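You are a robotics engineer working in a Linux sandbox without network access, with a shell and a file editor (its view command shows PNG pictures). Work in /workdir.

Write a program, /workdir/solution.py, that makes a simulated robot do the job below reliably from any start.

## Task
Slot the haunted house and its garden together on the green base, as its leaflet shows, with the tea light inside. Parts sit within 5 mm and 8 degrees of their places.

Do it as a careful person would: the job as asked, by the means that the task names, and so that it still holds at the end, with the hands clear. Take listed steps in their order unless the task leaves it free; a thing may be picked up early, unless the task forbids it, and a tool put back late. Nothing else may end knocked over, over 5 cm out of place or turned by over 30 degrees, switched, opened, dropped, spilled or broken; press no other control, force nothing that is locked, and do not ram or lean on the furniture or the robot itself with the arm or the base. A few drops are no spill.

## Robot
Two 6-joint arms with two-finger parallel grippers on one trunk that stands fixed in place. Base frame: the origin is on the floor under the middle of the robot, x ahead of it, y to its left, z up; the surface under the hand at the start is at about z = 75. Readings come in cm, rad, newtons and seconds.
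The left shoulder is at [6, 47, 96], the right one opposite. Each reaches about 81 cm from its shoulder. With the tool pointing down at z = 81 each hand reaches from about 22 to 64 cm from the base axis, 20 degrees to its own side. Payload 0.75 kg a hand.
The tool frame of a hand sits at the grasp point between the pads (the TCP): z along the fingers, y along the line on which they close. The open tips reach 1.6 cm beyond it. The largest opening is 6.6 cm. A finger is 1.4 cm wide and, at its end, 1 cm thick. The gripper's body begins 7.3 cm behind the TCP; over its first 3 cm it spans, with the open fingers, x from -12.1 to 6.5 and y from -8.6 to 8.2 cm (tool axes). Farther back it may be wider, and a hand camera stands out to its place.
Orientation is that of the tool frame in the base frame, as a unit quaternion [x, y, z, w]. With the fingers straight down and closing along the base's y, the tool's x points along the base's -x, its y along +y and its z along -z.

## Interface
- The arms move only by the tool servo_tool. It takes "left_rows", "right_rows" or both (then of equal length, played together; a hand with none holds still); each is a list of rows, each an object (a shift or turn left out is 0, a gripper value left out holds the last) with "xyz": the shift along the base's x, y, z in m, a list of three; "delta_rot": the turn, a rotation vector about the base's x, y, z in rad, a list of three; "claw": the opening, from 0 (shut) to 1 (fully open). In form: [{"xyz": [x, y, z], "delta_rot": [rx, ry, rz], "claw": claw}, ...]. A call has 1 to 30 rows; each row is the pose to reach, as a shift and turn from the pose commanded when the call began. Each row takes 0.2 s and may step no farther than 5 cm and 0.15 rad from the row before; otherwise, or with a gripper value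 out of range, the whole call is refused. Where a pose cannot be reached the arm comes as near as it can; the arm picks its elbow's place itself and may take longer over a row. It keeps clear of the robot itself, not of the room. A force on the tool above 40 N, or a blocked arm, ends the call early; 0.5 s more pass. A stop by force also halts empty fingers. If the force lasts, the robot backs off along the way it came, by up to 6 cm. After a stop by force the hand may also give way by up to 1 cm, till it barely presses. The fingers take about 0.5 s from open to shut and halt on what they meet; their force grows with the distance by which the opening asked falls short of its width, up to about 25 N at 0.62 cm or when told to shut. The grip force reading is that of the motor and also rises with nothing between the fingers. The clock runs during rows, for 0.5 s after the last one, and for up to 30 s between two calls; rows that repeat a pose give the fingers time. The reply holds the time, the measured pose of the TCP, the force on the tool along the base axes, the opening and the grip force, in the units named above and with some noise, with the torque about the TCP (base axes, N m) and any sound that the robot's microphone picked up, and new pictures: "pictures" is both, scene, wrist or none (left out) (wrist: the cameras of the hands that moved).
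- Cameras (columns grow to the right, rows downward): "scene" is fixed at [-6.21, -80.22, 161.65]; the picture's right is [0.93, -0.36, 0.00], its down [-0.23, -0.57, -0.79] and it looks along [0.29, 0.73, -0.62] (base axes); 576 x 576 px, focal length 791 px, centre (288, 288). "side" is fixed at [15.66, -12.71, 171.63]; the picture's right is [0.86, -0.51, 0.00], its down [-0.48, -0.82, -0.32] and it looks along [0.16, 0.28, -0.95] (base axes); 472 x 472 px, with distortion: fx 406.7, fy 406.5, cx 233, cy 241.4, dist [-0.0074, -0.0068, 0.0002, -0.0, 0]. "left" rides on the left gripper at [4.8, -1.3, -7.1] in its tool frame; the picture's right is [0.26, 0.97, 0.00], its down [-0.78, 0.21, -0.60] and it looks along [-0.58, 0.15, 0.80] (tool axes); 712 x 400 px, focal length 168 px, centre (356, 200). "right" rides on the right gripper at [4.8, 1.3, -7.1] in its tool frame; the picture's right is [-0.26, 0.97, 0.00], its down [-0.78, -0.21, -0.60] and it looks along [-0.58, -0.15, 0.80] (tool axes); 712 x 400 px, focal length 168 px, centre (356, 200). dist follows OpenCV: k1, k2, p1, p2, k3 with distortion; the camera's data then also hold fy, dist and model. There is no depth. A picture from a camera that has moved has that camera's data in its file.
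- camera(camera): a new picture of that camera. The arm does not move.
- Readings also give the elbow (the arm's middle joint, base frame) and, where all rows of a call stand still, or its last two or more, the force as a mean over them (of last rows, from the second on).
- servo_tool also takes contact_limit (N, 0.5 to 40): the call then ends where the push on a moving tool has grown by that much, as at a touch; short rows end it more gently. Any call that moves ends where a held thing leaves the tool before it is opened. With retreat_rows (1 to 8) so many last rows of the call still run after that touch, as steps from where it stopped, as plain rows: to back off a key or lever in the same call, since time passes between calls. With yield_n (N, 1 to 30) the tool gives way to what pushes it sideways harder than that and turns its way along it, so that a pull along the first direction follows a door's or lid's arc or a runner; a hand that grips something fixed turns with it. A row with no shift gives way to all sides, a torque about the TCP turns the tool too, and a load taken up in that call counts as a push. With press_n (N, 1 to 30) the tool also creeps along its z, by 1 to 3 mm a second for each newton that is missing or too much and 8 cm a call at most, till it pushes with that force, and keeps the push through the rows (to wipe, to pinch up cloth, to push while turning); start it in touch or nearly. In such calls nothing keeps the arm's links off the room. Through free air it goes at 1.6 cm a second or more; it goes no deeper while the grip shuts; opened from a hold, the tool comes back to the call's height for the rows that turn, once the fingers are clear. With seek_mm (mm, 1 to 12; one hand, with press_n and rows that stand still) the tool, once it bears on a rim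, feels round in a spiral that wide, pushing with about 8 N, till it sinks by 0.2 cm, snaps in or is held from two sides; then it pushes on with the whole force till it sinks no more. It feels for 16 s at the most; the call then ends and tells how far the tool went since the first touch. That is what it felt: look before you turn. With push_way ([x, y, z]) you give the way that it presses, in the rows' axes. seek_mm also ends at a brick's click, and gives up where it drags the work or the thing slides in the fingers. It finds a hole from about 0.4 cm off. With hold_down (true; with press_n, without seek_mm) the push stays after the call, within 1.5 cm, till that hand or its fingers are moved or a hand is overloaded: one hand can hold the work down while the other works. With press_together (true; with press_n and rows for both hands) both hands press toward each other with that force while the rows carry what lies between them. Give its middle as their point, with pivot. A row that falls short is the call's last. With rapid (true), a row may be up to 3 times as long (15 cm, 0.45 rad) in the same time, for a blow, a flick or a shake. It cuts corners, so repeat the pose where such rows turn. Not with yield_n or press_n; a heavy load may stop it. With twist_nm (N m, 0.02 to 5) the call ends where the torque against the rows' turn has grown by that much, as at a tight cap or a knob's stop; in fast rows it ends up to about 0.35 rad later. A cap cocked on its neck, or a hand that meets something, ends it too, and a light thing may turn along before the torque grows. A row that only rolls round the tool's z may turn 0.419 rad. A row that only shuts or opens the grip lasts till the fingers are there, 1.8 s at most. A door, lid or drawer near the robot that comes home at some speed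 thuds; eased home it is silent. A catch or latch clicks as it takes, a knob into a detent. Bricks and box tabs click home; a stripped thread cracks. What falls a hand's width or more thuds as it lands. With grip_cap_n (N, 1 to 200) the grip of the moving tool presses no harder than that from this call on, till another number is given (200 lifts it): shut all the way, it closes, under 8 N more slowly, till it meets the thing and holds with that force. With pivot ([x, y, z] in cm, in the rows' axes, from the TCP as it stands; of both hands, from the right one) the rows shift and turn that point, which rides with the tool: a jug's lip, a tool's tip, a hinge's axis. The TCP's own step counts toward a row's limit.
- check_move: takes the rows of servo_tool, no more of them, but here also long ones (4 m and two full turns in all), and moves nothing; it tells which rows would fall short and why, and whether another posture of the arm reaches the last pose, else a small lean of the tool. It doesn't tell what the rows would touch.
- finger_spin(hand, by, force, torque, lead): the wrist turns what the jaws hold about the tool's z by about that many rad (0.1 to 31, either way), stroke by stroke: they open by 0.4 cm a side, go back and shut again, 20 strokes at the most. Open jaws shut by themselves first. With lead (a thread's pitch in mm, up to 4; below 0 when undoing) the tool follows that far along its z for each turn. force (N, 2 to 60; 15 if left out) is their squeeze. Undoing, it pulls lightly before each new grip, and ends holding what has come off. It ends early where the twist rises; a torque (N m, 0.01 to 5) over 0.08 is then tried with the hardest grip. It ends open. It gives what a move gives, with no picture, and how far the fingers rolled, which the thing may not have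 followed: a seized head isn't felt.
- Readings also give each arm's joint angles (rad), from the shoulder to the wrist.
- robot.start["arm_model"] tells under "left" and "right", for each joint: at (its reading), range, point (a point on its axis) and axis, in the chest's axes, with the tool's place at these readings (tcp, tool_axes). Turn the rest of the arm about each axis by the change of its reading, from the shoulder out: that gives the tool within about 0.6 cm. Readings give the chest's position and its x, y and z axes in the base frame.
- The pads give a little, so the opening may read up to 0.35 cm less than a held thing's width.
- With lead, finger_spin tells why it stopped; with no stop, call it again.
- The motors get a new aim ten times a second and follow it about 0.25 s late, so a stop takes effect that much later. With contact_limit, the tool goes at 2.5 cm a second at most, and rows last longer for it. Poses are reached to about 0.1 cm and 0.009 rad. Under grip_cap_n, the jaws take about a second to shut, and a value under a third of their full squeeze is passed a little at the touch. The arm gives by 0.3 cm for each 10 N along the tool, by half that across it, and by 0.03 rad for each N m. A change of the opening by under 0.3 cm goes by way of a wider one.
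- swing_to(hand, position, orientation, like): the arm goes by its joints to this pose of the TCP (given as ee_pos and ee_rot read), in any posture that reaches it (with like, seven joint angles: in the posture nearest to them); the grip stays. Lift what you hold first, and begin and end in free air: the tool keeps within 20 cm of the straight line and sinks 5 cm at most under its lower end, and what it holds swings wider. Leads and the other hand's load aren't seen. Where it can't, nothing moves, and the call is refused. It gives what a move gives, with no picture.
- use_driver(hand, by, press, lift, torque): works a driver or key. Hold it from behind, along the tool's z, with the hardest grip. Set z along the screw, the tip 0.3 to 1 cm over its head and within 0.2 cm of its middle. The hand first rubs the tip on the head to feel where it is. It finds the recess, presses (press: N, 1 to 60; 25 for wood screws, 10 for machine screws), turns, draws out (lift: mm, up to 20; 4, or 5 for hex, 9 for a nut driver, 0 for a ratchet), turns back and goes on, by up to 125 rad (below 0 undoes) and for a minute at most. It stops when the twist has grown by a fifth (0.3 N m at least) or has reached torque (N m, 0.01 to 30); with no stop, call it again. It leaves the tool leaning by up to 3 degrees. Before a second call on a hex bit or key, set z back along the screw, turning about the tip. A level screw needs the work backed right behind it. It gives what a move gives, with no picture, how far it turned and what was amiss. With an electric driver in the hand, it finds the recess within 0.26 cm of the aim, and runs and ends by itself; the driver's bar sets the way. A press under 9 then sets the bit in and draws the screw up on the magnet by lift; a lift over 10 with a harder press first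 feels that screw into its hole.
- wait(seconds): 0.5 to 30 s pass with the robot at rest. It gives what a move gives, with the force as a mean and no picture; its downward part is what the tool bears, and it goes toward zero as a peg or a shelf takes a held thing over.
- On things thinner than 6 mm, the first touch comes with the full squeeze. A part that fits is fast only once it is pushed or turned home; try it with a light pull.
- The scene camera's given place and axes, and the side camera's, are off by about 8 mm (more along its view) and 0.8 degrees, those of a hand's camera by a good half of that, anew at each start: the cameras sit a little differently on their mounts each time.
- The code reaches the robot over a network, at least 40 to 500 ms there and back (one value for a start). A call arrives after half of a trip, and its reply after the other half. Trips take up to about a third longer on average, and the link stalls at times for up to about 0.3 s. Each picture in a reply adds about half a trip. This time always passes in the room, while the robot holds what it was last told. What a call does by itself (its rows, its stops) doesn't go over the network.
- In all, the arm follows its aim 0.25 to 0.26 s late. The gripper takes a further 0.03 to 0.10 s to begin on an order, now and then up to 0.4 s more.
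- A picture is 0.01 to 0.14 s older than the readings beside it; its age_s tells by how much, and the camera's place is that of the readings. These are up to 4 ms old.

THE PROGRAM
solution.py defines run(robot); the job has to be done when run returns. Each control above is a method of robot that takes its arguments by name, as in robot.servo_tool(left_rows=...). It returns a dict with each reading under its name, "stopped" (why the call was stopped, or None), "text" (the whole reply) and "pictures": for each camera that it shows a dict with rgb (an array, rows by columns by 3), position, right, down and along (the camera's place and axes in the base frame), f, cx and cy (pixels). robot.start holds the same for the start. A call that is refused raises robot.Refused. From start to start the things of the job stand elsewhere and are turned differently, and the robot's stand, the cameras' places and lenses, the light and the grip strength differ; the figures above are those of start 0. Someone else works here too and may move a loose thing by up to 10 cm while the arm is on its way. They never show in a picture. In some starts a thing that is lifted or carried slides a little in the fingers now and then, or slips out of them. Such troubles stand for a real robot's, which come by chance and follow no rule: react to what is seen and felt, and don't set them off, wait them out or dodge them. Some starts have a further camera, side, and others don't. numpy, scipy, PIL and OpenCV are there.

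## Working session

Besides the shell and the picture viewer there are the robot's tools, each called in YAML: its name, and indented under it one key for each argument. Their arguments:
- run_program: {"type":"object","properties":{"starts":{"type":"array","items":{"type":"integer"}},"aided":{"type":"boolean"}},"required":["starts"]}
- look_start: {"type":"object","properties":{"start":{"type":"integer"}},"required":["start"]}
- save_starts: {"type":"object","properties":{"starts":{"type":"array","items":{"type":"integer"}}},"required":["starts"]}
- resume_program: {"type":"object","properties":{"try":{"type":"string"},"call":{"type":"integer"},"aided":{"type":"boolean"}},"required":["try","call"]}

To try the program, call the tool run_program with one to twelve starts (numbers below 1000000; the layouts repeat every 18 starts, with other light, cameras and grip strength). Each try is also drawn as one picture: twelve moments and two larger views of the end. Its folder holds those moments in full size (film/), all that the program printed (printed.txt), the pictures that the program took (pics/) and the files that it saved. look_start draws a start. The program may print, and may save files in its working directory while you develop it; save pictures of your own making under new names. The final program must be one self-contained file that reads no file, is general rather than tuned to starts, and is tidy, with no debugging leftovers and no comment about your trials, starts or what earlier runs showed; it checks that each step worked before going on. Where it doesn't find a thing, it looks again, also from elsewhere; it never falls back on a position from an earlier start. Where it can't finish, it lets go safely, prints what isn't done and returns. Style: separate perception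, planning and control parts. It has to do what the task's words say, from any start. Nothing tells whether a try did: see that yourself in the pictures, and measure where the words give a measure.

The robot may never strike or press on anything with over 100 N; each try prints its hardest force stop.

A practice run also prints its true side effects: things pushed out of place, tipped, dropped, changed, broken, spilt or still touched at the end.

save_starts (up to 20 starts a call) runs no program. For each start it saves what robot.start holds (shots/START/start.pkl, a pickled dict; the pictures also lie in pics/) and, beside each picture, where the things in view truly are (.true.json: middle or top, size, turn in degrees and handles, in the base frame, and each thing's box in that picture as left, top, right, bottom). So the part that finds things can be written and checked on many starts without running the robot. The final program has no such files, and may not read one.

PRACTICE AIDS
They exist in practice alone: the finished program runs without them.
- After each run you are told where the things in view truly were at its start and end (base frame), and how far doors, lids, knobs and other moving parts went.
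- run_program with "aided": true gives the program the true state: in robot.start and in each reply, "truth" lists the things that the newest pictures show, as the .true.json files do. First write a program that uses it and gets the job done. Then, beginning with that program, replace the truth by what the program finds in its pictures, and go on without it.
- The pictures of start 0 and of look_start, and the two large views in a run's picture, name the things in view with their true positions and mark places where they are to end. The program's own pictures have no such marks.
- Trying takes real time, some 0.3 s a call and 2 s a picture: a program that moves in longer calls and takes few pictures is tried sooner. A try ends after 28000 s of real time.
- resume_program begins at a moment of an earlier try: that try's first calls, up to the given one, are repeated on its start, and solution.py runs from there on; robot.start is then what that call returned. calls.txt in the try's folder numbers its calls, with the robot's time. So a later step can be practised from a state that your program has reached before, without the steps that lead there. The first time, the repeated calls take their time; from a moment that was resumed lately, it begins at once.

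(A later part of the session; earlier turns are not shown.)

```bash
cd /workdir; cat dev/src/m5*.py
```

```text
# ==================================================================================================
# The job
# ==================================================================================================

LEAFLET_BY_RACK = pose(15.8, 23.8, -BOARD)
PUMPKINS = ("first pumpkin", "second pumpkin")
LOOSE = ("roof", "tea light", *PUMPKINS)
ATTEMPTS = 8

AT_TIPS = pose(*TIP)
GRASP_TOLERANCE = spread((0.2, 0.12, 0.15), (1.5, 3, 1.5))
PLATE_TOLERANCE = spread((0.07, 0.12, 0.2), (1.2, 1.5, 1.0))
ROUND_TOLERANCE = spread((0.08, 0.08, 0.2), (2.5, 2.5, 30))
HOVER = 0.35


def deviation(name, first, second):
    """The distance in cm and the angle in degrees between two poses of a part, apart from its symmetry."""
    shape = SHAPES[name]
    distance = np.linalg.norm(apply(first, shape.centre) - apply(second, shape.centre))
    if shape.round:
        return distance, angle_between(first[:3, 2], second[:3, 2])
    return distance, min(np.degrees(np.linalg.norm(to_twist(inverse(first @ spin) @ second)[3:]))
                         for spin in spins(name))


class Job:
    """Puts the kit together, part by part, and checks each move in the pictures of both hands."""

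    def __init__(self, robot):
        self.world = World(robot.start)
        self.arms = Arms(robot, self.world)
        self.views, self.sightings = [], {}
        self.stations = {name: [] for name in SHAPES}

    # ---- Looking -----------------------------------------------------------------------------

    def look(self, *sides, focus=None):
        """Takes pictures and updates the world from them, the part in focus last."""
        world = self.world
        self.views, self.sightings = self.arms.pictures(sides), {name: [] for name in [*SHAPES, *SIDES]}
        for view in self.views:
            for name in [view.side, *world.things(), other(view.side)]:
                if name != focus and world.parent.get(name) not in SIDES:
                    self.sightings[name].append(track(world, view, name))
        if focus:
            self.sightings[focus] = [track(world, view, focus) for view in self.views]

    def confirm(self, name):
        """Whether the newest views show a thing. One that they don't show clearly is sought in them anew."""
        world, sightings = self.world, self.sightings[name]
        return (any(sighting.clear for sighting in sightings) or
                find(world, self.views, name, world.centre(name), [(world.parent[name], world.local[name])]) or
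                any(sightings))

    def look_at_load(self, name, *sides):
        """Measures how a part sits in the fingers."""
        self.check_load(name)
        self.look(*sides)
        return measure_grip(self.world, self.views, name)

    def overhead(self, side, x, y, height=104.0):
        """Takes a hand high above a spot, or as near to it as the arm reaches."""
        chain, spot = self.world.chains[side], np.array([x, y, height])
        while (joints := reachable(chain, moved(HAND_DOWN, spot))) is None:
            spot += 0.08 * (chain.forward(parking(chain))[:3, 3] - spot)
        self.go(side, joints, MAX_GAP)

    def survey(self):
        """Finds the boards, the leaflet and the loose parts, and calibrates the arms on the way."""
        world, views = self.world, []
        for spots in (((31, 26), (31, -16)), ((44, 24), (46, -14)), ((38, 12), (36, -28)), ((30, 40), (36, -4))):
            for side, spot in reversed(list(zip(SIDES, spots))):
                self.overhead(side, *spot)
            self.look(*SIDES)
            views += self.views
            for name in BOARDS:
                if name not in world.local:
                    find(world, views[-4:], name)
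            if all(name in world.local for name in BOARDS) and len(views) > 2:
                break
        else:
            raise Setback("the base and the racks were not all found")
        world.put("leaflet", None, world.frame("garden rack") @ LEAFLET_BY_RACK, spread((0.7, 0.7, 0.05), (0.1, 1, 1)))
        for view in views:
            track(world, view, "leaflet")
        for name in LOOSE:
            find(world, views[-4:], name)
        for name in LOOSE:
            if name not in world.local:
                self.search(name)

    def inspect(self, name, spot):
        """Looks at a spot from two sides with a free hand, and searches it for a thing."""
        world, views = self.world, []
        free = [side for side in SIDES if not world.held(side)]
        for side in sorted(free * 2, key=lambda side: np.linalg.norm(world.chains[side].shoulder - spot)):
            taken = [world.frame(eye(view.side), view)[:3, 3] for view in views]
            if len(views) < 2 and (joints := search_viewpoint(world, side, spot, taken)) is not None:
                self.go(side, joints, MAX_GAP)
                self.look(side)
                views += self.views
        guesses = [(world.parent[name], world.local[name])] if name in world.local else []
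        guesses += [*self.stations[name][-2:], *([RACKED[name]] if name in RACKED else [])]
        return bool(views) and find(world, views, name, spot, guesses)

    def search(self, name, last=None):
        """Looks for a thing where it last was, and then all over the bench. Returns whether it is found."""
        world = self.world
        spots = [apply(world.frame(board), (x, y, 0)) for board, x, y in (
            ("garden rack", -12, 0), ("garden rack", 12, 12), ("garden rack", 9, -8), ("garden rack", -8, -10),
            ("base", 12, 7), ("base", -4, 0), ("wall rack", 9, 0), ("wall rack", -9, 0))]
        if last is not None:
            spots = [last, *sorted(spots, key=lambda spot: np.linalg.norm((spot - last)[:2]))]
        return any(self.inspect(name, spot) for spot in spots)

    # ---- Moving ------------------------------------------------------------------------------

    def go(self, side, joints, gap=None):
        """Takes an arm through free air to these joints; the other arm makes way if it has to."""
        world = self.world
        if joints is None:
            raise Setback("the place is out of reach")
        traveller = Traveller(world, side, gap)
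        unhindered = Traveller(world, side, gap, with_other_arm=False).clearance(joints)
        stations = traveller.route(joints) if traveller.clearance(joints) >= min(unhindered, FREE) else None
        if stations is None:
            self.park(other(side))
            stations = Traveller(world, side, gap).route(joints)
        if stations is None or not self.arms.travel(side, stations, gap):
            raise Setback("the arm did not get through")

    def park(self, side):
        stations = Traveller(self.world, side).route(parking(self.world.chains[side]))
        if stations is None or not self.arms.travel(side, stations):
            raise Setback("the arm could not make way")

    def make_room(self, side, tool):
        """Sends the other arm off if it is near a pose that this one is about to take."""
        world, joints = self.world, self.world.chains[side].solve(tool)
        if joints is None:
            raise Setback("the place is out of reach")
        obstacles = Obstacles(world.supposing(side, joints), other(side))
        if obstacles.clearance(world.true_joints(other(side)), world.gaps[other(side)]) < FREE - 0.5:
            self.park(other(side))

    def withdraw(self, side, least=0.0):
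        """Lifts a hand straight up into free air."""
        world = self.world
        start = world.frame(side)
        joints = Traveller(world, side, with_other_arm=False).free_above(start, least)
        if joints is not None:
            top = world.chains[side].forward(joints)
            if top[2, 3] - start[2, 3] > 0.2:
                self.arms.line(side, top)

    def in_fingers(self, name):
        world = self.world
        return world.parent[name] in SIDES and world.gaps[world.parent[name]] > max(SHAPES[name].width - 0.9, 0.07)

    def check_load(self, name):
        if not self.in_fingers(name):
            raise Setback("it is not in the fingers")

    # ---- Taking ------------------------------------------------------------------------------

    def take(self, name, transfer):
        """Brings the fingers round a part, shuts them and lifts it clear."""
        world, arms, side = self.world, self.arms, transfer.side
        source, centre = world.frame(name), world.centre(name)
        planned = transfer.source @ transfer.grip

        def tool():
            if SHAPES[name].round:
                return moved(planned, world.centre(name) - centre)
            return world.frame(name) @ inverse(source) @ planned

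        def watch_part():
            if world.parent[name] is None:
                lay(world, name, world.frame(name), 0.2, 2)
            self.look(side, focus=name)
            if not self.confirm(name):
                raise Setback("it is not where it was")
            distance, angle = deviation(name, world.frame(name), source)
            if distance > 1.0 or angle > 14:
                raise Setback("it lies otherwise than it did")

        self.make_room(side, planned)
        self.go(side, Traveller(world, side, opening(name), False).free_above(planned, 2), opening(name))
        watch_part()
        top = apply(world.frame(name), SHAPES[name].corners)[:, 2].max() - apply(tool(), TIP)[2]
        arms.settle(side, moved(tool(), (top + 0.6) * UP), AT_TIPS, 2 * GRASP_TOLERANCE, 3)
        if not arms.line(side, tool(), 0.5, contact_limit=15):
            raise Setback("the fingers met something")
        if world.parent[name] is None:
            watch_part()
        if arms.settle(side, tool(), AT_TIPS, GRASP_TOLERANCE) > 3:
            raise Setback("the fingers did not get round it")
        self.stations[name].append((world.parent[name], world.local[name]))
        arms.grip(side, 0)
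        self.enter_grip(name, side)
        self.check_load(name)
        arms.line(side, moved(world.frame(side), 1.6 * UP), 0.4)
        self.withdraw(side)

    def enter_grip(self, name, side):
        """Notes that the fingers hold a part, which they have drawn into their middle."""
        world = self.world
        world.attach(name, side)
        middle = SHAPES[name].centre if SHAPES[name].round else pinch_frame(world, name)[:3, 3] * [0, 1, 1]
        world.local[name] = moved(world.local[name], [0, -apply(world.local[name], middle)[1], 0])
        world.loosen(name, spread((0.1, 0.04, 0.1), (1.5, 3, 1.5)), pinch_frame(world, name))

    # ---- Putting -----------------------------------------------------------------------------

    def put(self, name, side, place):
        """Carries the held part to a place, lines it up, lowers it in and lets it go."""
        world, arms = self.world, self.arms

        def tool(height):
            return moved(place.frame(world), height * UP) @ inverse(world.local[name])

        self.make_room(side, tool(0))
        self.go(side, Traveller(world, side, with_other_arm=False).free_above(tool(place.entry), 2))
        self.check_load(name)
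        self.watch(name, side, [tool(place.entry + HOVER), tool(0)])
        for attempt in range(4):
            self.line_up(name, side, place, tool)
            self.lower(name, side, place, (0.85 if place.final else 0.4) + 0.3 * attempt)
            if self.sits(name, side, place):
                return self.release(name, side, place)
            arms.relax(side)
            arms.line(side, moved(world.frame(side), (place.entry + 1.0 - self.height(name, place)) * UP), 0.5)
        raise Setback("it does not go in")

    def watch(self, name, side, tools):
        """Brings the other hand's camera to where it sees a held part at the first of these tool poses."""
        world, helper = self.world, other(side)
        postures = [world.chains[side].solve(tool) for tool in tools]
        if any(joints is None for joints in postures):
            raise Setback("the place is out of reach")
        twins, obstacles = [world.supposing(side, joints) for joints in postures], Obstacles(world, helper)
        for twin in twins:
            obstacles.add_arm(twin, side)
        for joints in best_viewpoints(twins[0], helper, name, obstacles)[:4]:
            stations = Traveller(world, helper, MAX_GAP).route(joints)
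            if stations is not None and self.arms.travel(helper, stations, MAX_GAP):
                return
        self.park(helper)

    def height(self, name, place):
        return self.world.frame(name)[2, 3] - place.frame(self.world)[2, 3]

    def line_up(self, name, side, place, tool):
        """Brings the part to just above its entry, by turns of looking and correcting."""
        world, arms, shape = self.world, self.arms, SHAPES[name]
        tolerance = (ROUND_TOLERANCE if shape.round else PLATE_TOLERANCE) * (1 if place.entry else 2)
        board, before = "base" if place.final else place.parent, place.frame(world)
        for attempt in range(5):
            if not self.look_at_load(name, *([side] if attempt % 2 else [other(side), side])) and attempt > 1:
                raise Setback("it is not seen in the fingers")
            if not self.confirm(board):
                self.search(board, world.centre(board))
            if np.linalg.norm((place.frame(world) - before)[:3, 3]) > 1.5:
                raise Setback("its place has moved")
            foot = world.local[name] @ pose(z=shape.foot[1])
            aim = tool(place.entry + HOVER)
            miss = arms.miss(side, aim, foot)
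            if np.linalg.norm(miss[:2]) > 0.5 or np.abs(miss / tolerance)[3:].max() > 4:
                arms.settle(side, tool(max(self.height(name, place), place.entry + 1.0)), foot, 3 * tolerance, 2)
            if arms.settle(side, aim, foot, tolerance) < 1.5 and np.abs(miss / tolerance).max() < 4:
                return

    def lower(self, name, side, place, push):
        """Lowers the part straight down till it goes no further, aiming `push` cm beyond where it is."""
        start, top = self.world.frame(side), self.height(name, place)
        height = aimed = top
        while aimed > -push:
            guided = 1.2 < height < place.entry - 0.7
            aimed = max(height - (min(2.5, height - 0.3) if guided else max(push, 0.85)), -push)
            free = self.arms.line(side, moved(start, (aimed - top) * UP), 0.4, True, contact_limit=5 + 12 * push)
            self.check_load(name)
            before, height = height, self.height(name, place)
            if not free or before - height < 0.12:
                return

    def sits(self, name, side, place):
        """Whether the held part is home. The push may have shifted the base a little."""
        world = self.world
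        world.loosen("base", spread((0.05, 0.05, 0.005), (0.01, 0.01, 0.2)))
        self.look_at_load(name, other(side), side)
        distance, angle = deviation(name, world.frame(name), place.frame(world))
        return self.height(name, place) < 0.3 and distance < 0.8 and angle < (14 if SHAPES[name].round else 8)

    def release(self, name, side, place):
        """Opens the fingers, draws them off and checks that the part stays."""
        world, arms = self.world, self.arms
        board = "base" if place.final else place.parent
        seat = world.within(place.parent, board) @ place.local
        self.stations[name].append((board, seat))
        arms.relax(side)
        arms.grip(side, opening(name, releasing=True))
        world.put(name, board, seat, spread(0.15, 4 if SHAPES[name].round else 2))
        self.withdraw(side, 1.0)
        self.look(other(side), side, focus=name)
        if not self.confirm(name):
            raise Setback("it did not stay where it was put")
        if place.final and self.in_place(name):
            world.put(name, board, seat, SEATED)

    # ---- The steps ---------------------------------------------------------------------------

    def in_place(self, name):
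        if name not in self.world.local or self.world.parent[name] in SIDES:
            return False
        distance, angle = deviation(name, self.world.within(name, "base"), STEPS[name])
        return distance < 0.42 and angle < 7

    def advance(self, name):
        """Moves a part one leg on: to its place, or to where it can be gripped anew."""
        world = self.world
        if world.parent[name] not in SIDES:
            transfer = plan_transfer(world, name)
            if transfer is None:
                raise Setback("no grip was found for it")
            self.take(name, transfer)
        self.look_at_load(name, world.parent[name])
        transfer = plan_transfer(world, name)
        if transfer is None:
            raise Setback("no way was found to put it down")
        self.put(name, transfer.side, transfer.place)

    def recover(self, name):
        """Lifts the hands clear and finds out where a part is, unless it is still in the fingers."""
        world, last = self.world, None
        held = name in world.local and self.in_fingers(name)
        if name in world.local:
            last = world.centre(name)
            if world.parent[name] in SIDES and not held:
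                last[2] = ground(world, last)[0]
                world.forget(name)
        for side in SIDES:
            self.withdraw(side)
        if not held and not self.search(name, last):
            world.forget(name)
            raise Setback("it was not found")

    def fit(self, name):
        """Takes a part to its place, and starts afresh after a setback. Returns whether it got there."""
        unsure = name not in self.world.local or name in PUMPKINS
        for _ in range(ATTEMPTS):
            try:
                if unsure:
                    self.recover(name)
                if not self.in_place(name):
                    self.advance(name)
                if self.in_place(name):
                    return True
                unsure = name in PUMPKINS
            except Setback as setback:
                print(f"{name}: {setback}")
                unsure = True
        return False

    def pair_pumpkins(self):
        """Gives the left hole to the pumpkin that lies nearer to the left arm."""
        world = self.world
        if all(name in world.local for name in PUMPKINS):
            first, second = (np.linalg.norm(world.centre(name) - world.chains["left"].shoulder) for name in PUMPKINS)
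            if second < first:
                world.swap(*PUMPKINS)

    def let_go(self, name):
        """Sets a part that is still held down on a free spot."""
        world, arms = self.world, self.arms
        if name in world.local and (side := world.parent[name]) in SIDES:
            with contextlib.suppress(Setback):
                for place in spare_ground(world, name, 1)[:1]:
                    spot = moved(world.frame(side), place.frame(world)[:3, 3] - world.frame(name)[:3, 3])
                    self.go(side, Traveller(world, side, with_other_arm=False).free_above(spot, 2))
            lowest = apply(world.frame(name), SHAPES[name].corners)[:, 2].min()
            arms.line(side, moved(world.frame(side), (TABLE_Z - lowest) * UP), 0.5, contact_limit=8)
            arms.grip(side, opening(name, releasing=True))
            world.attach(name, None)
            self.withdraw(side, 1.0)

    def run(self):
        done = set()
        try:
            self.survey()
            self.pair_pumpkins()
            for name in STEPS:
                if NEEDS.get(name) in (None, *done) and self.fit(name):
                    done.add(name)
                self.let_go(name)
            for side in SIDES:
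                self.park(side)
        except Setback as setback:
            print(setback)
        left = [name for name in STEPS if name not in done]
        print("Not done: " + ", ".join(left) if left else "All parts are in their places.")


def run(robot):
    Job(robot).run()
```

```bash
cd /workdir; cat dev/build.py dev/devblock.py dev/hooks.py
```

```text
"""build.py [dev] [only=a,b] [state=path]"""
import glob,sys,json
src=''.join(open(f).read() for f in sorted(glob.glob('/workdir/dev/src/m*.py')))
cfg=dict(a.split('=') for a in sys.argv[1:] if '=' in a)
if 'only' in cfg: cfg['only']=cfg['only'].split(',')
if 'dev' in sys.argv:
    src+=open('/workdir/dev/devblock.py').read().replace("json.load(open('/workdir/dev/cfg.json'))",repr(cfg)).replace("exec(open('/workdir/dev/hooks.py').read())",open('/workdir/dev/hooks.py').read())
compile(src,'solution.py','exec');open('/workdir/solution.py','w').write(src);print(len(src.split('\n')),'lines',cfg)


# ---- development hooks ----
import os, pickle, time, json, traceback
np.set_printoptions(precision=2, suppress=True, linewidth=200)
_CFG = json.load(open('/workdir/dev/cfg.json'))
_S = dict(n=0, t=0, log=[], looks=[], truth=None, cpu=0)
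def say(*a): print(f"[{_S['n']} {_S['t']:.0f}s]", *a, flush=True)
class _Robot:
    def __init__(s, robot): s.r = robot; s.start = robot.start; s.Refused = robot.Refused
    def __getattr__(s, name):
        def call(**k):
            rep = getattr(s.r, name)(**k); _S['n'] += 1; _S['t'] = rep.get('time_s', _S['t'])
            if rep.get('truth'): _S['truth'] = rep['truth']
            _S['log'].append(dict(n=_S['n'], name=name, args=k, **{a: b for a, b in rep.items() if a != 'pictures'}))
            if rep.get('stopped'): say('   STOP', str(rep['stopped'])[:110])
            t = rep.get('text', '')
            for line in t.split('\n'):
                if 'sound' in line.lower() or 'short' in line.lower() or 'heard' in line.lower(): say('   TEXT', line[:200])
            return rep
        return call
def _snap(w):
    return {k: copy.copy(v) for k, v in w.__dict__.items() if k != 'chains'}
_track0 = track
def track(world, view, name):
    r = _track0(world, view, name)
    view.__dict__.setdefault('seen', {})[name] = (round(float(r.amount)), round(float(r.share), 2))
    return r
_pictures0 = Arms.pictures
def _pictures(self, sides):
    views = _pictures0(self, sides)
    _S['looks'].append(dict(n=_S['n'], before=_snap(self.world), views=[(v.side, cv2.imencode('.png', self.reply['pictures'][v.side]['rgb'])[1]) for v in views], truth=self.reply.get('truth')))
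    return views
Arms.pictures = _pictures
def _rel(T): return f"{T[:3,3]} {np.degrees(to_twist(T)[3:])}"
def _logged(f, held):
    def g(self, *a, **k):
        _S['depth'] = _S.get('depth', 0) + 1
        try: r = f(self, *a, **k)
        finally: _S['depth'] -= 1
        if _S['depth'] or not _S['looks']: return r
        w = self.world; L = _S['looks'][-1]; focus = a[0] if held else k.get('focus')
        L.update(after=_snap(w), focus=focus, seen=[dict(v.seen) for v in self.views])
        with open('looks.pkl', 'ab') as o: pickle.dump(L, o)
        _S['looks'].clear()
        msg = ' | '.join(f"{v.side[0]}: base {v.seen.get('base')}" + (f" F {v.seen.get(focus)}" if focus else '') for v in self.views)
        if focus and focus in w.local:
            msg += f"  in base {_rel(w.within(focus, 'base'))}"
            if w.parent[focus] in SIDES: msg += f" tip {pinch_frame(w, focus)[:3,3]} lean {angle_between(w.local[focus][:3,2], -UP):.0f} {r}"
        bad = [(v.side[0], n, s) for v in self.views for n, s in v.seen.items() if s[0] > 35 and s[1] < 0.35 and n != focus]
        say('   look', msg, bad or '')
        return r
    return g
Job.look = _logged(Job.look, False); Job.look_at_load = _logged(Job.look_at_load, True)
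_find0 = find
def find(world, views, name, *a, **k):
    t = time.process_time(); r = _find0(world, views, name, *a, **k)
    say('   find', name, len(views), r, f"{world.parent[name]} {_rel(world.frame(name))} tilt {angle_between(world.frame(name)[:3,2], UP):.0f}" if r else '', f"{time.process_time() - t:.1f}s")
    return r
def _wrap(cls, name, show=lambda *a, **k: '', after=None):
    f = getattr(cls, name, None)
    if f is None: return
    def g(self, *a, **k):
        if show: say(name, show(self, *a, **k))
        r = f(self, *a, **k)
        if after: say(' ', name, '->', after(self, r, *a, **k))
        return r
    setattr(cls, name, g)
exec(open('/workdir/dev/hooks.py').read())
def run(robot):
    R = _Robot(robot); job = Job(R); steps = list(STEPS); t0 = time.process_time()
    fit0 = job.fit
    def fit(name, *a, **k):
        if _CFG.get('only') and name not in _CFG['only']: return job.in_place(name)
        if _CFG.get('state') and job.in_place(name): return True
        pickle.dump(dict(world=_snap(job.world), aim=job.arms.aim, play=job.arms.play, extra={k: v for k, v in job.__dict__.items() if k not in ('world', 'arms', 'views', 'sightings', 'fit', 'survey', 'pair_pumpkins')}), open(f"state_{_S['n']}.pkl", 'wb'))
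        say('=====', name); return fit0(name, *a, **k)
    job.fit = fit
    if _CFG.get('state'):
        st = pickle.load(open(_CFG['state'], 'rb')); job.world.__dict__.update(st['world']); job.world.read(robot.start)
        job.arms.aim, job.arms.play = st['aim'], st['play']; job.__dict__.update(st['extra']); job.survey = job.pair_pumpkins = lambda: None
        _S['n'] = int(_CFG['state'].split('_')[-1][:-4])
    try: job.run()
    except Exception: traceback.print_exc(file=__import__('sys').stdout)
    finally:
        pickle.dump(_S['log'], open('log.pkl', 'wb')); say('cpu', time.process_time() - t0)
        pickle.dump(_snap(job.world), open('end.pkl', 'wb'))
_wrap(Job, 'take', lambda s, n, t: f"{n} {t.side} lean {angle_between((t.source @ t.grip)[:3,2], -UP):.0f} pinch {apply(t.grip, TIP)} at {t.source[:3,3]} tilt {angle_between(t.source[:3,2], UP):.0f} -> {t.place.parent} {t.place.final}")
_wrap(Job, 'put', lambda s, n, side, p: f"{n} {side} {p.parent} {p.final} {p.local[:3,3]}")
_wrap(Job, 'sits', None, lambda s, r, n, side, p: f"{r} h {s.height(n, p):.2f} {np.array(deviation(n, s.world.frame(n), p.frame(s.world)))}")
_wrap(Job, 'search', lambda s, *a: a)
_wrap(Job, 'survey', lambda s: '', lambda s, r: '\n'.join(f"{n} {_rel(s.world.frame(n))}" for n in s.world.things() if n not in RACKED) + f"\n{ {k: np.degrees(v) for k, v in s.world.offset.items()} }")
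_wrap(Job, 'park', lambda s, a: a)
_wrap(Arms, 'grip', None, lambda s, r, side, gap: f"{gap:.2f} gap {s.world.gaps[side]} force {s.reply[side + '_gripper_force']}")
_settle0 = Arms.settle
def _settle(s, side, tool, about, *a, **k):
    n = _S['n']; r = _settle0(s, side, tool, about, *a, **k); m = s.miss(side, tool, about)
    say(f"    settle {_S['n'] - n} calls -> {r:.1f} {m[:3]} {np.degrees(m[3:])}"); return r
Arms.settle = _settle
_line0 = Arms.line
def _line(s, side, tool, *b, **k):
    a = s.world.frame(side); r = _line0(s, side, tool, *b, **k)
    if k or not r: say(f"    line {r} asked {tool[:3,3] - a[:3,3]} got {s.world.frame(side)[:3,3] - a[:3,3]} force {s.reply[side + '_wrist_force']} gap {s.world.gaps[side]}")
    return r
Arms.line = _line
```

```bash
cd /workdir; cat dev/fake.py dev/p2.py dev/lk.py dev/f1.py dev/k1.py
```

```text
"""kinematic stand-in: no pictures; the world is its own truth"""
import sys;sys.path.insert(0,'dev')
import eng
from eng import *
from truth import truth
model=pickle.load(open('runs/006_start6/log.pkl','rb'))[0]['arm_model']
class Fake:
    class Refused(Exception): pass
    def __init__(s,k):
        s.start=pickle.load(open(f'shots/{k}/start.pkl','rb'));s.start['arm_model']=model
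        s.ch={a:Chain(model[a],np.array([0,0,96.])) for a in SIDES}
        s.q={a:np.array(s.start[a+'_joint angles'])[Chain.JOINTS] for a in SIDES};s.c={a:s.q[a].copy() for a in SIDES}
        s.gap={a:6.6 for a in SIDES};s.calls=0;s.rows=0;s.pics=0;s.job=None;s.minclear=9;s.floor=None
    def servo_tool(s,pictures=None,contact_limit=None,**rows):
        s.calls+=1;w=s.job.world
        for key,rs in rows.items():
            a=key[:-5];T0=s.ch[a].forward(s.c[a]);last=T0;assert 1<=len(rs)<=30;s.rows+=len(rs)
            for r in rs:
                T=moved(T0,100*np.array(r['xyz']));T[:3,:3]=Rotation.from_rotvec(r.get('delta_rot',[0,0,0])).as_matrix()@T0[:3,:3]
                st=to_twist(inverse(last)@T);assert np.linalg.norm(st[:3])<5 and np.linalg.norm(st[3:])<.15,st;last=T
                c=s.ch[a].solve(T);assert c is not None
                if np.abs(c-s.c[a]).max()>.5: print('   JUMP',a,c,s.c[a])
                s.c[a]=c;q=np.clip(s.q[a],c-DEAD_BAND,c+DEAD_BAND)
                n=w.held(a)
                if n and s.floor is not None and (s.ch[a].forward(q)@w.local[n])[2,3]<s.floor-.05: pass
                else: s.q[a]=q
                if 'claw' in r: s.gap[a]=r['claw']*6.6 if r['claw']>0 else s.width
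            if pictures: s.pics+=1
        rep={'stopped':None,'pictures':{a:None for a in SIDES}}
        for a in SIDES: rep[a+'_joint angles']=np.insert(s.q[a],2,0);rep[a+'_finger_gap']=s.gap[a]
        return rep
def layout(k):
    T=truth(k);g=lambda n:[t for t in T if n in t['name']];L={}
    l=g('lawn')[0];L['base']=pose(*l['centre'][:2],76.5,yaw=l['yaw']+90)
    L['wall rack']=pose(g('rear')[0]['centre'][0]-10.5,g('rear')[0]['centre'][1],76.5);L['garden rack']=G=pose(g('moon')[0]['centre'][0]-8.8,g('moon')[0]['centre'][1],76.5)
    L['roof']=pose(l['centre'][0]+16,l['centre'][1]+4,75+EAVES,yaw=90+l['yaw']+90)
    L['tea light']=pose(G[0,3]+8,G[1,3]+15,75)
    for n,p in zip(('first pumpkin','second pumpkin'),sorted(g('pump'),key=lambda p:np.hypot(p['centre'][0]-6,p['centre'][1]-47))):
        tip=0 if p['tilt']<10 else 48 if p['tilt']<80 else 110
        L[n]=moved(resting(SHAPES[n],tip,p['yaw']),[*p['centre'][:2],75])
    return L
def layall(w,n,T):
    r=contents(w,n);lay(w,n,T)
    for p,pl in r.items(): w.put(p,n,pl,IN_SLOT)
def main(k):
    R=Fake(k);J=Job(R);R.job=J;L=layout(k);w=J.world
    eng.track=lambda *a:Sighting(50,1)
    def find(world,views,name,around=None,guesses=()):
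        if name not in world.local: layall(world,name,L[name])
        return True
    eng.find=find
    put0=Job.put;take0=Job.take
    def put(name,side,place):
        R.floor=place.frame(w)[2,3];print(f'   put {name} {side}',place.parent,place.final,'' if place.final else place.local[:3,3])
        try: put0(J,name,side,place)
        finally: R.floor=None
        L[name]=w.frame(name)
    def take(name,tr):
        R.width=SHAPES[name].width;T=tr.source@tr.grip
        print(f'   take {name} {tr.side} lean {angle_between(T[:3,2],-UP):.0f} stretch {stretch(w.chains[tr.side],T):.2f}',w.chains[tr.side].solve(T),'pinch',apply(tr.grip,TIP))
        take0(J,name,tr)
    J.put=put;J.take=take
    t=time.time();J.survey()
    for n in STEPS:
        t1=time.time();c=R.calls,R.rows,R.pics
        ok=J.fit(n);print(k,n,ok,'cpu %.1f'%(time.time()-t1),'calls',R.calls-c[0],'rows',R.rows-c[1],'pics',R.pics-c[2],flush=True)
    print('TOTAL',k,time.time()-t,R.calls,R.rows,R.pics)
if __name__=='__main__':
    for k in sys.argv[1:]: main(int(k))
import sys;sys.path.insert(0,'dev')
from fake import *
def staged(k,upto):
    R=Fake(k);w=World(R.start);L=layout(k)
    for n,T in L.items(): layall(w,n,T)
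    w.put('leaflet',None,w.frame('garden rack')@LEAFLET_BY_RACK,ON_TABLE)
    for n in STEPS:
        if n==upto: break
        w.put(n,'base',STEPS[n],IN_SLOT)
    return w
def ends(w,n):
    o=[]
    for T,tk in((w.frame(n),True),(w.frame('base')@STEPS[n],False)):
        H=Handling(w,n,T,tk)
        for s in SIDES: o.append(min(H.best(s,g)[0]+c for g,c in grips(n)))
    return np.array(o)
if __name__=='__main__':
  for k in map(int,sys.argv[1:]):
    print('layout',k)
    for n in list(STEPS)[6:]:
      w=staged(k,n)
      for leg in range(4):
        t=time.time();tr=plan_transfer(w,n);t=time.time()-t
        if tr is None: print('  ',n,'NONE',ends(w,n));break
        A=tr.source@tr.grip;B=tr.place.frame(w)@tr.grip;ch=w.chains[tr.side]
        cl=[Obstacles(w,tr.side,n,False).clearance(ch.solve(T),opening(n,r)) for T,r in((A,False),(B,True))]
        lean=[angle_between(T[:3,2],-UP) for T in(A,B)]
        if (leg or not tr.place.final or max(lean)>37 or min(cl)<.45 or max(stretch(ch,A),stretch(ch,B))>.972):
            print('  ',leg,n,tr.side,'final' if tr.place.final else f'RELAY {tr.place.parent} {tr.place.local[:3,3]}','lean',np.array(lean),'stretch %.3f %.3f'%(stretch(ch,A),stretch(ch,B)),'clear',np.array(cl),apply(tr.grip,TIP),'%.1fs'%t,flush=True)
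        if tr.place.final: break
        w.put(n,tr.place.parent,tr.place.local,IN_SLOT)
import sys;sys.path.insert(0,'dev')
import eng
from eng import *
model=pickle.load(open('/workdir/runs/006_start6/log.pkl','rb'))[0]['arm_model']
CH={a:Chain(model[a],np.array([0,0,96.])) for a in SIDES}
def rundir(r):
    a,_,b=str(r).partition('.');return glob.glob(f'/workdir/runs/{int(a):03d}_start{b or "*"}')[0]
def log(r): return {e['n']:e for e in pickle.load(open(rundir(r)+'/log.pkl','rb'))}
def looks(r,want=None):
    with open(rundir(r)+'/looks.pkl','rb') as f:
        while True:
            try: L=pickle.load(f)
            except EOFError: return
            if want is None or L['n'] in want: yield L
def world_of(snap):
    w=World.__new__(World);w.__dict__.update({k:copy.copy(v) for k,v in snap.items()});w.chains=CH;return w
def views_of(L,w):
    g=dict(w.gain);out=[]
    for s,png in L['views']:
        v=View(w,s);v.rgb=cv2.imdecode(png,1).astype(np.float32)*g.get(s,np.float32(1));v.blur=blur_of(v.rgb);out.append(v)
    return out
def rel(T): return f"{T[:3,3]} {np.degrees(to_twist(T)[3:])}"
def crop_at(w,v,name,hw=110,hh=75):
    c=v.project(apply(inverse(w.frame(eye(v.side),v))@w.frame(name,v),SHAPES[name].centre))
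    x=int(np.clip(c[0],hw,712-hw));y=int(np.clip(c[1],hh,400-hh));return (x-hw,y-hh,x+hw,y+hh)
if __name__=='__main__':
    # lk.py run n,n,n cols mode(full|crop|raw|both) [scale]
    ims=[];lab=[];mode=sys.argv[4];sc=int(sys.argv[5]) if len(sys.argv)>5 else (1 if mode=='full' else 3)
    want=sys.argv[2].split(',')
    for L in looks(sys.argv[1],[int(x.rstrip('lr')) for x in want]):
        w=world_of(L['after'])
        for v in views_of(L,w):
            if not (str(L['n']) in want or f"{L['n']}{v.side[0]}" in want): continue
            f=L['focus'] if L['focus'] in w.local else 'base'
            c=None if mode=='full' else crop_at(w,v,f,330//sc,225//sc)
            if mode in('raw','both'): ims.append(overlay(w,v,[],sc,c));lab.append(f"{L['n']}{v.side[0]}")
            if mode!='raw': ims.append(overlay(w,v,w.things()+[v.side],sc,c));lab.append(f"{L['n']}{v.side[0]}")
    cv2.imwrite('/workdir/dev/a.png',mont(ims,int(sys.argv[3]),1,lab))
import sys,re,glob
for run in sys.argv[1:]:
    a,_,b=run.partition('.');f=glob.glob(f'/workdir/runs/{int(a):03d}_start{b}/printed.txt')[0]
    lines=open(f).read().split('\n');part=''
    for i,l in enumerate(lines):
        if '=====' in l: part=l.split('=====')[1]
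        if 'sits ->' in l:
            j=i-2
            while 'line' in lines[j] or 'STOP' in lines[j] or 'TEXT' in lines[j]: j-=1
            k=j
            while 'look' not in lines[k]: k-=1
            g=lambda s,p:(re.search(p,s) or [0,''])[1]
            print(run,part,g(l,r'sits -> (\w+)'),l.split(']')[0]+']','look',g(lines[k],r'in base (\[.*?\] \[.*?\])'),'|',g(lines[j],r'settle (.*?\])'),'| 1st',g(lines[j+1],r'got (.*?\])'),g(lines[j+1],r'force (.*?\])'),'| end',g(lines[i-1],r'in base (\[.*?\])'))
import sys;sys.path.insert(0,'dev')
from lk import *
import re
P=pickle.load(open('runs/012_start6/probe.pkl','rb'))
def dense(s): return np.r_[s.corners,s.edge_point]
for p in P:
    m=re.search(r'\(row (\d+): ([^;]*); short by ([\d.]+) cm',p['text'])
    if not m: print(p['side'],p['label'],'ok');continue
    k=int(m[1])-1;T=moved(p['tools'][k],[float(m[3]),0,0]);s=p['side']
    if 'body' not in m[2]: print(s,p['label'],m[2][:12],'x %.1f'%T[0,3]);continue
    parts=[np.concatenate([apply(T@l,dense(so)) for so,l in finger_solids(p['gap'])])]+[apply(T,dense(so)) for so in (*PALM,CAMERA_HOUSING[s])]
    sh=np.array([6,47 if s=='left' else -47])
    near=[]
    for q in parts:
        r=np.linalg.norm(q[:,:2]-sh,axis=1);i=r.argmin();near.append('%.1f@%.0f'%(r[i],q[i,2]))
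    print(s[0],p['label'],p['gap'],'row',k+1,'x %.1f'%T[0,3],'stand',np.array([STAND.distance(q).min() for q in parts]).round(1),near if abs(T[1,3])>29 else '')
```

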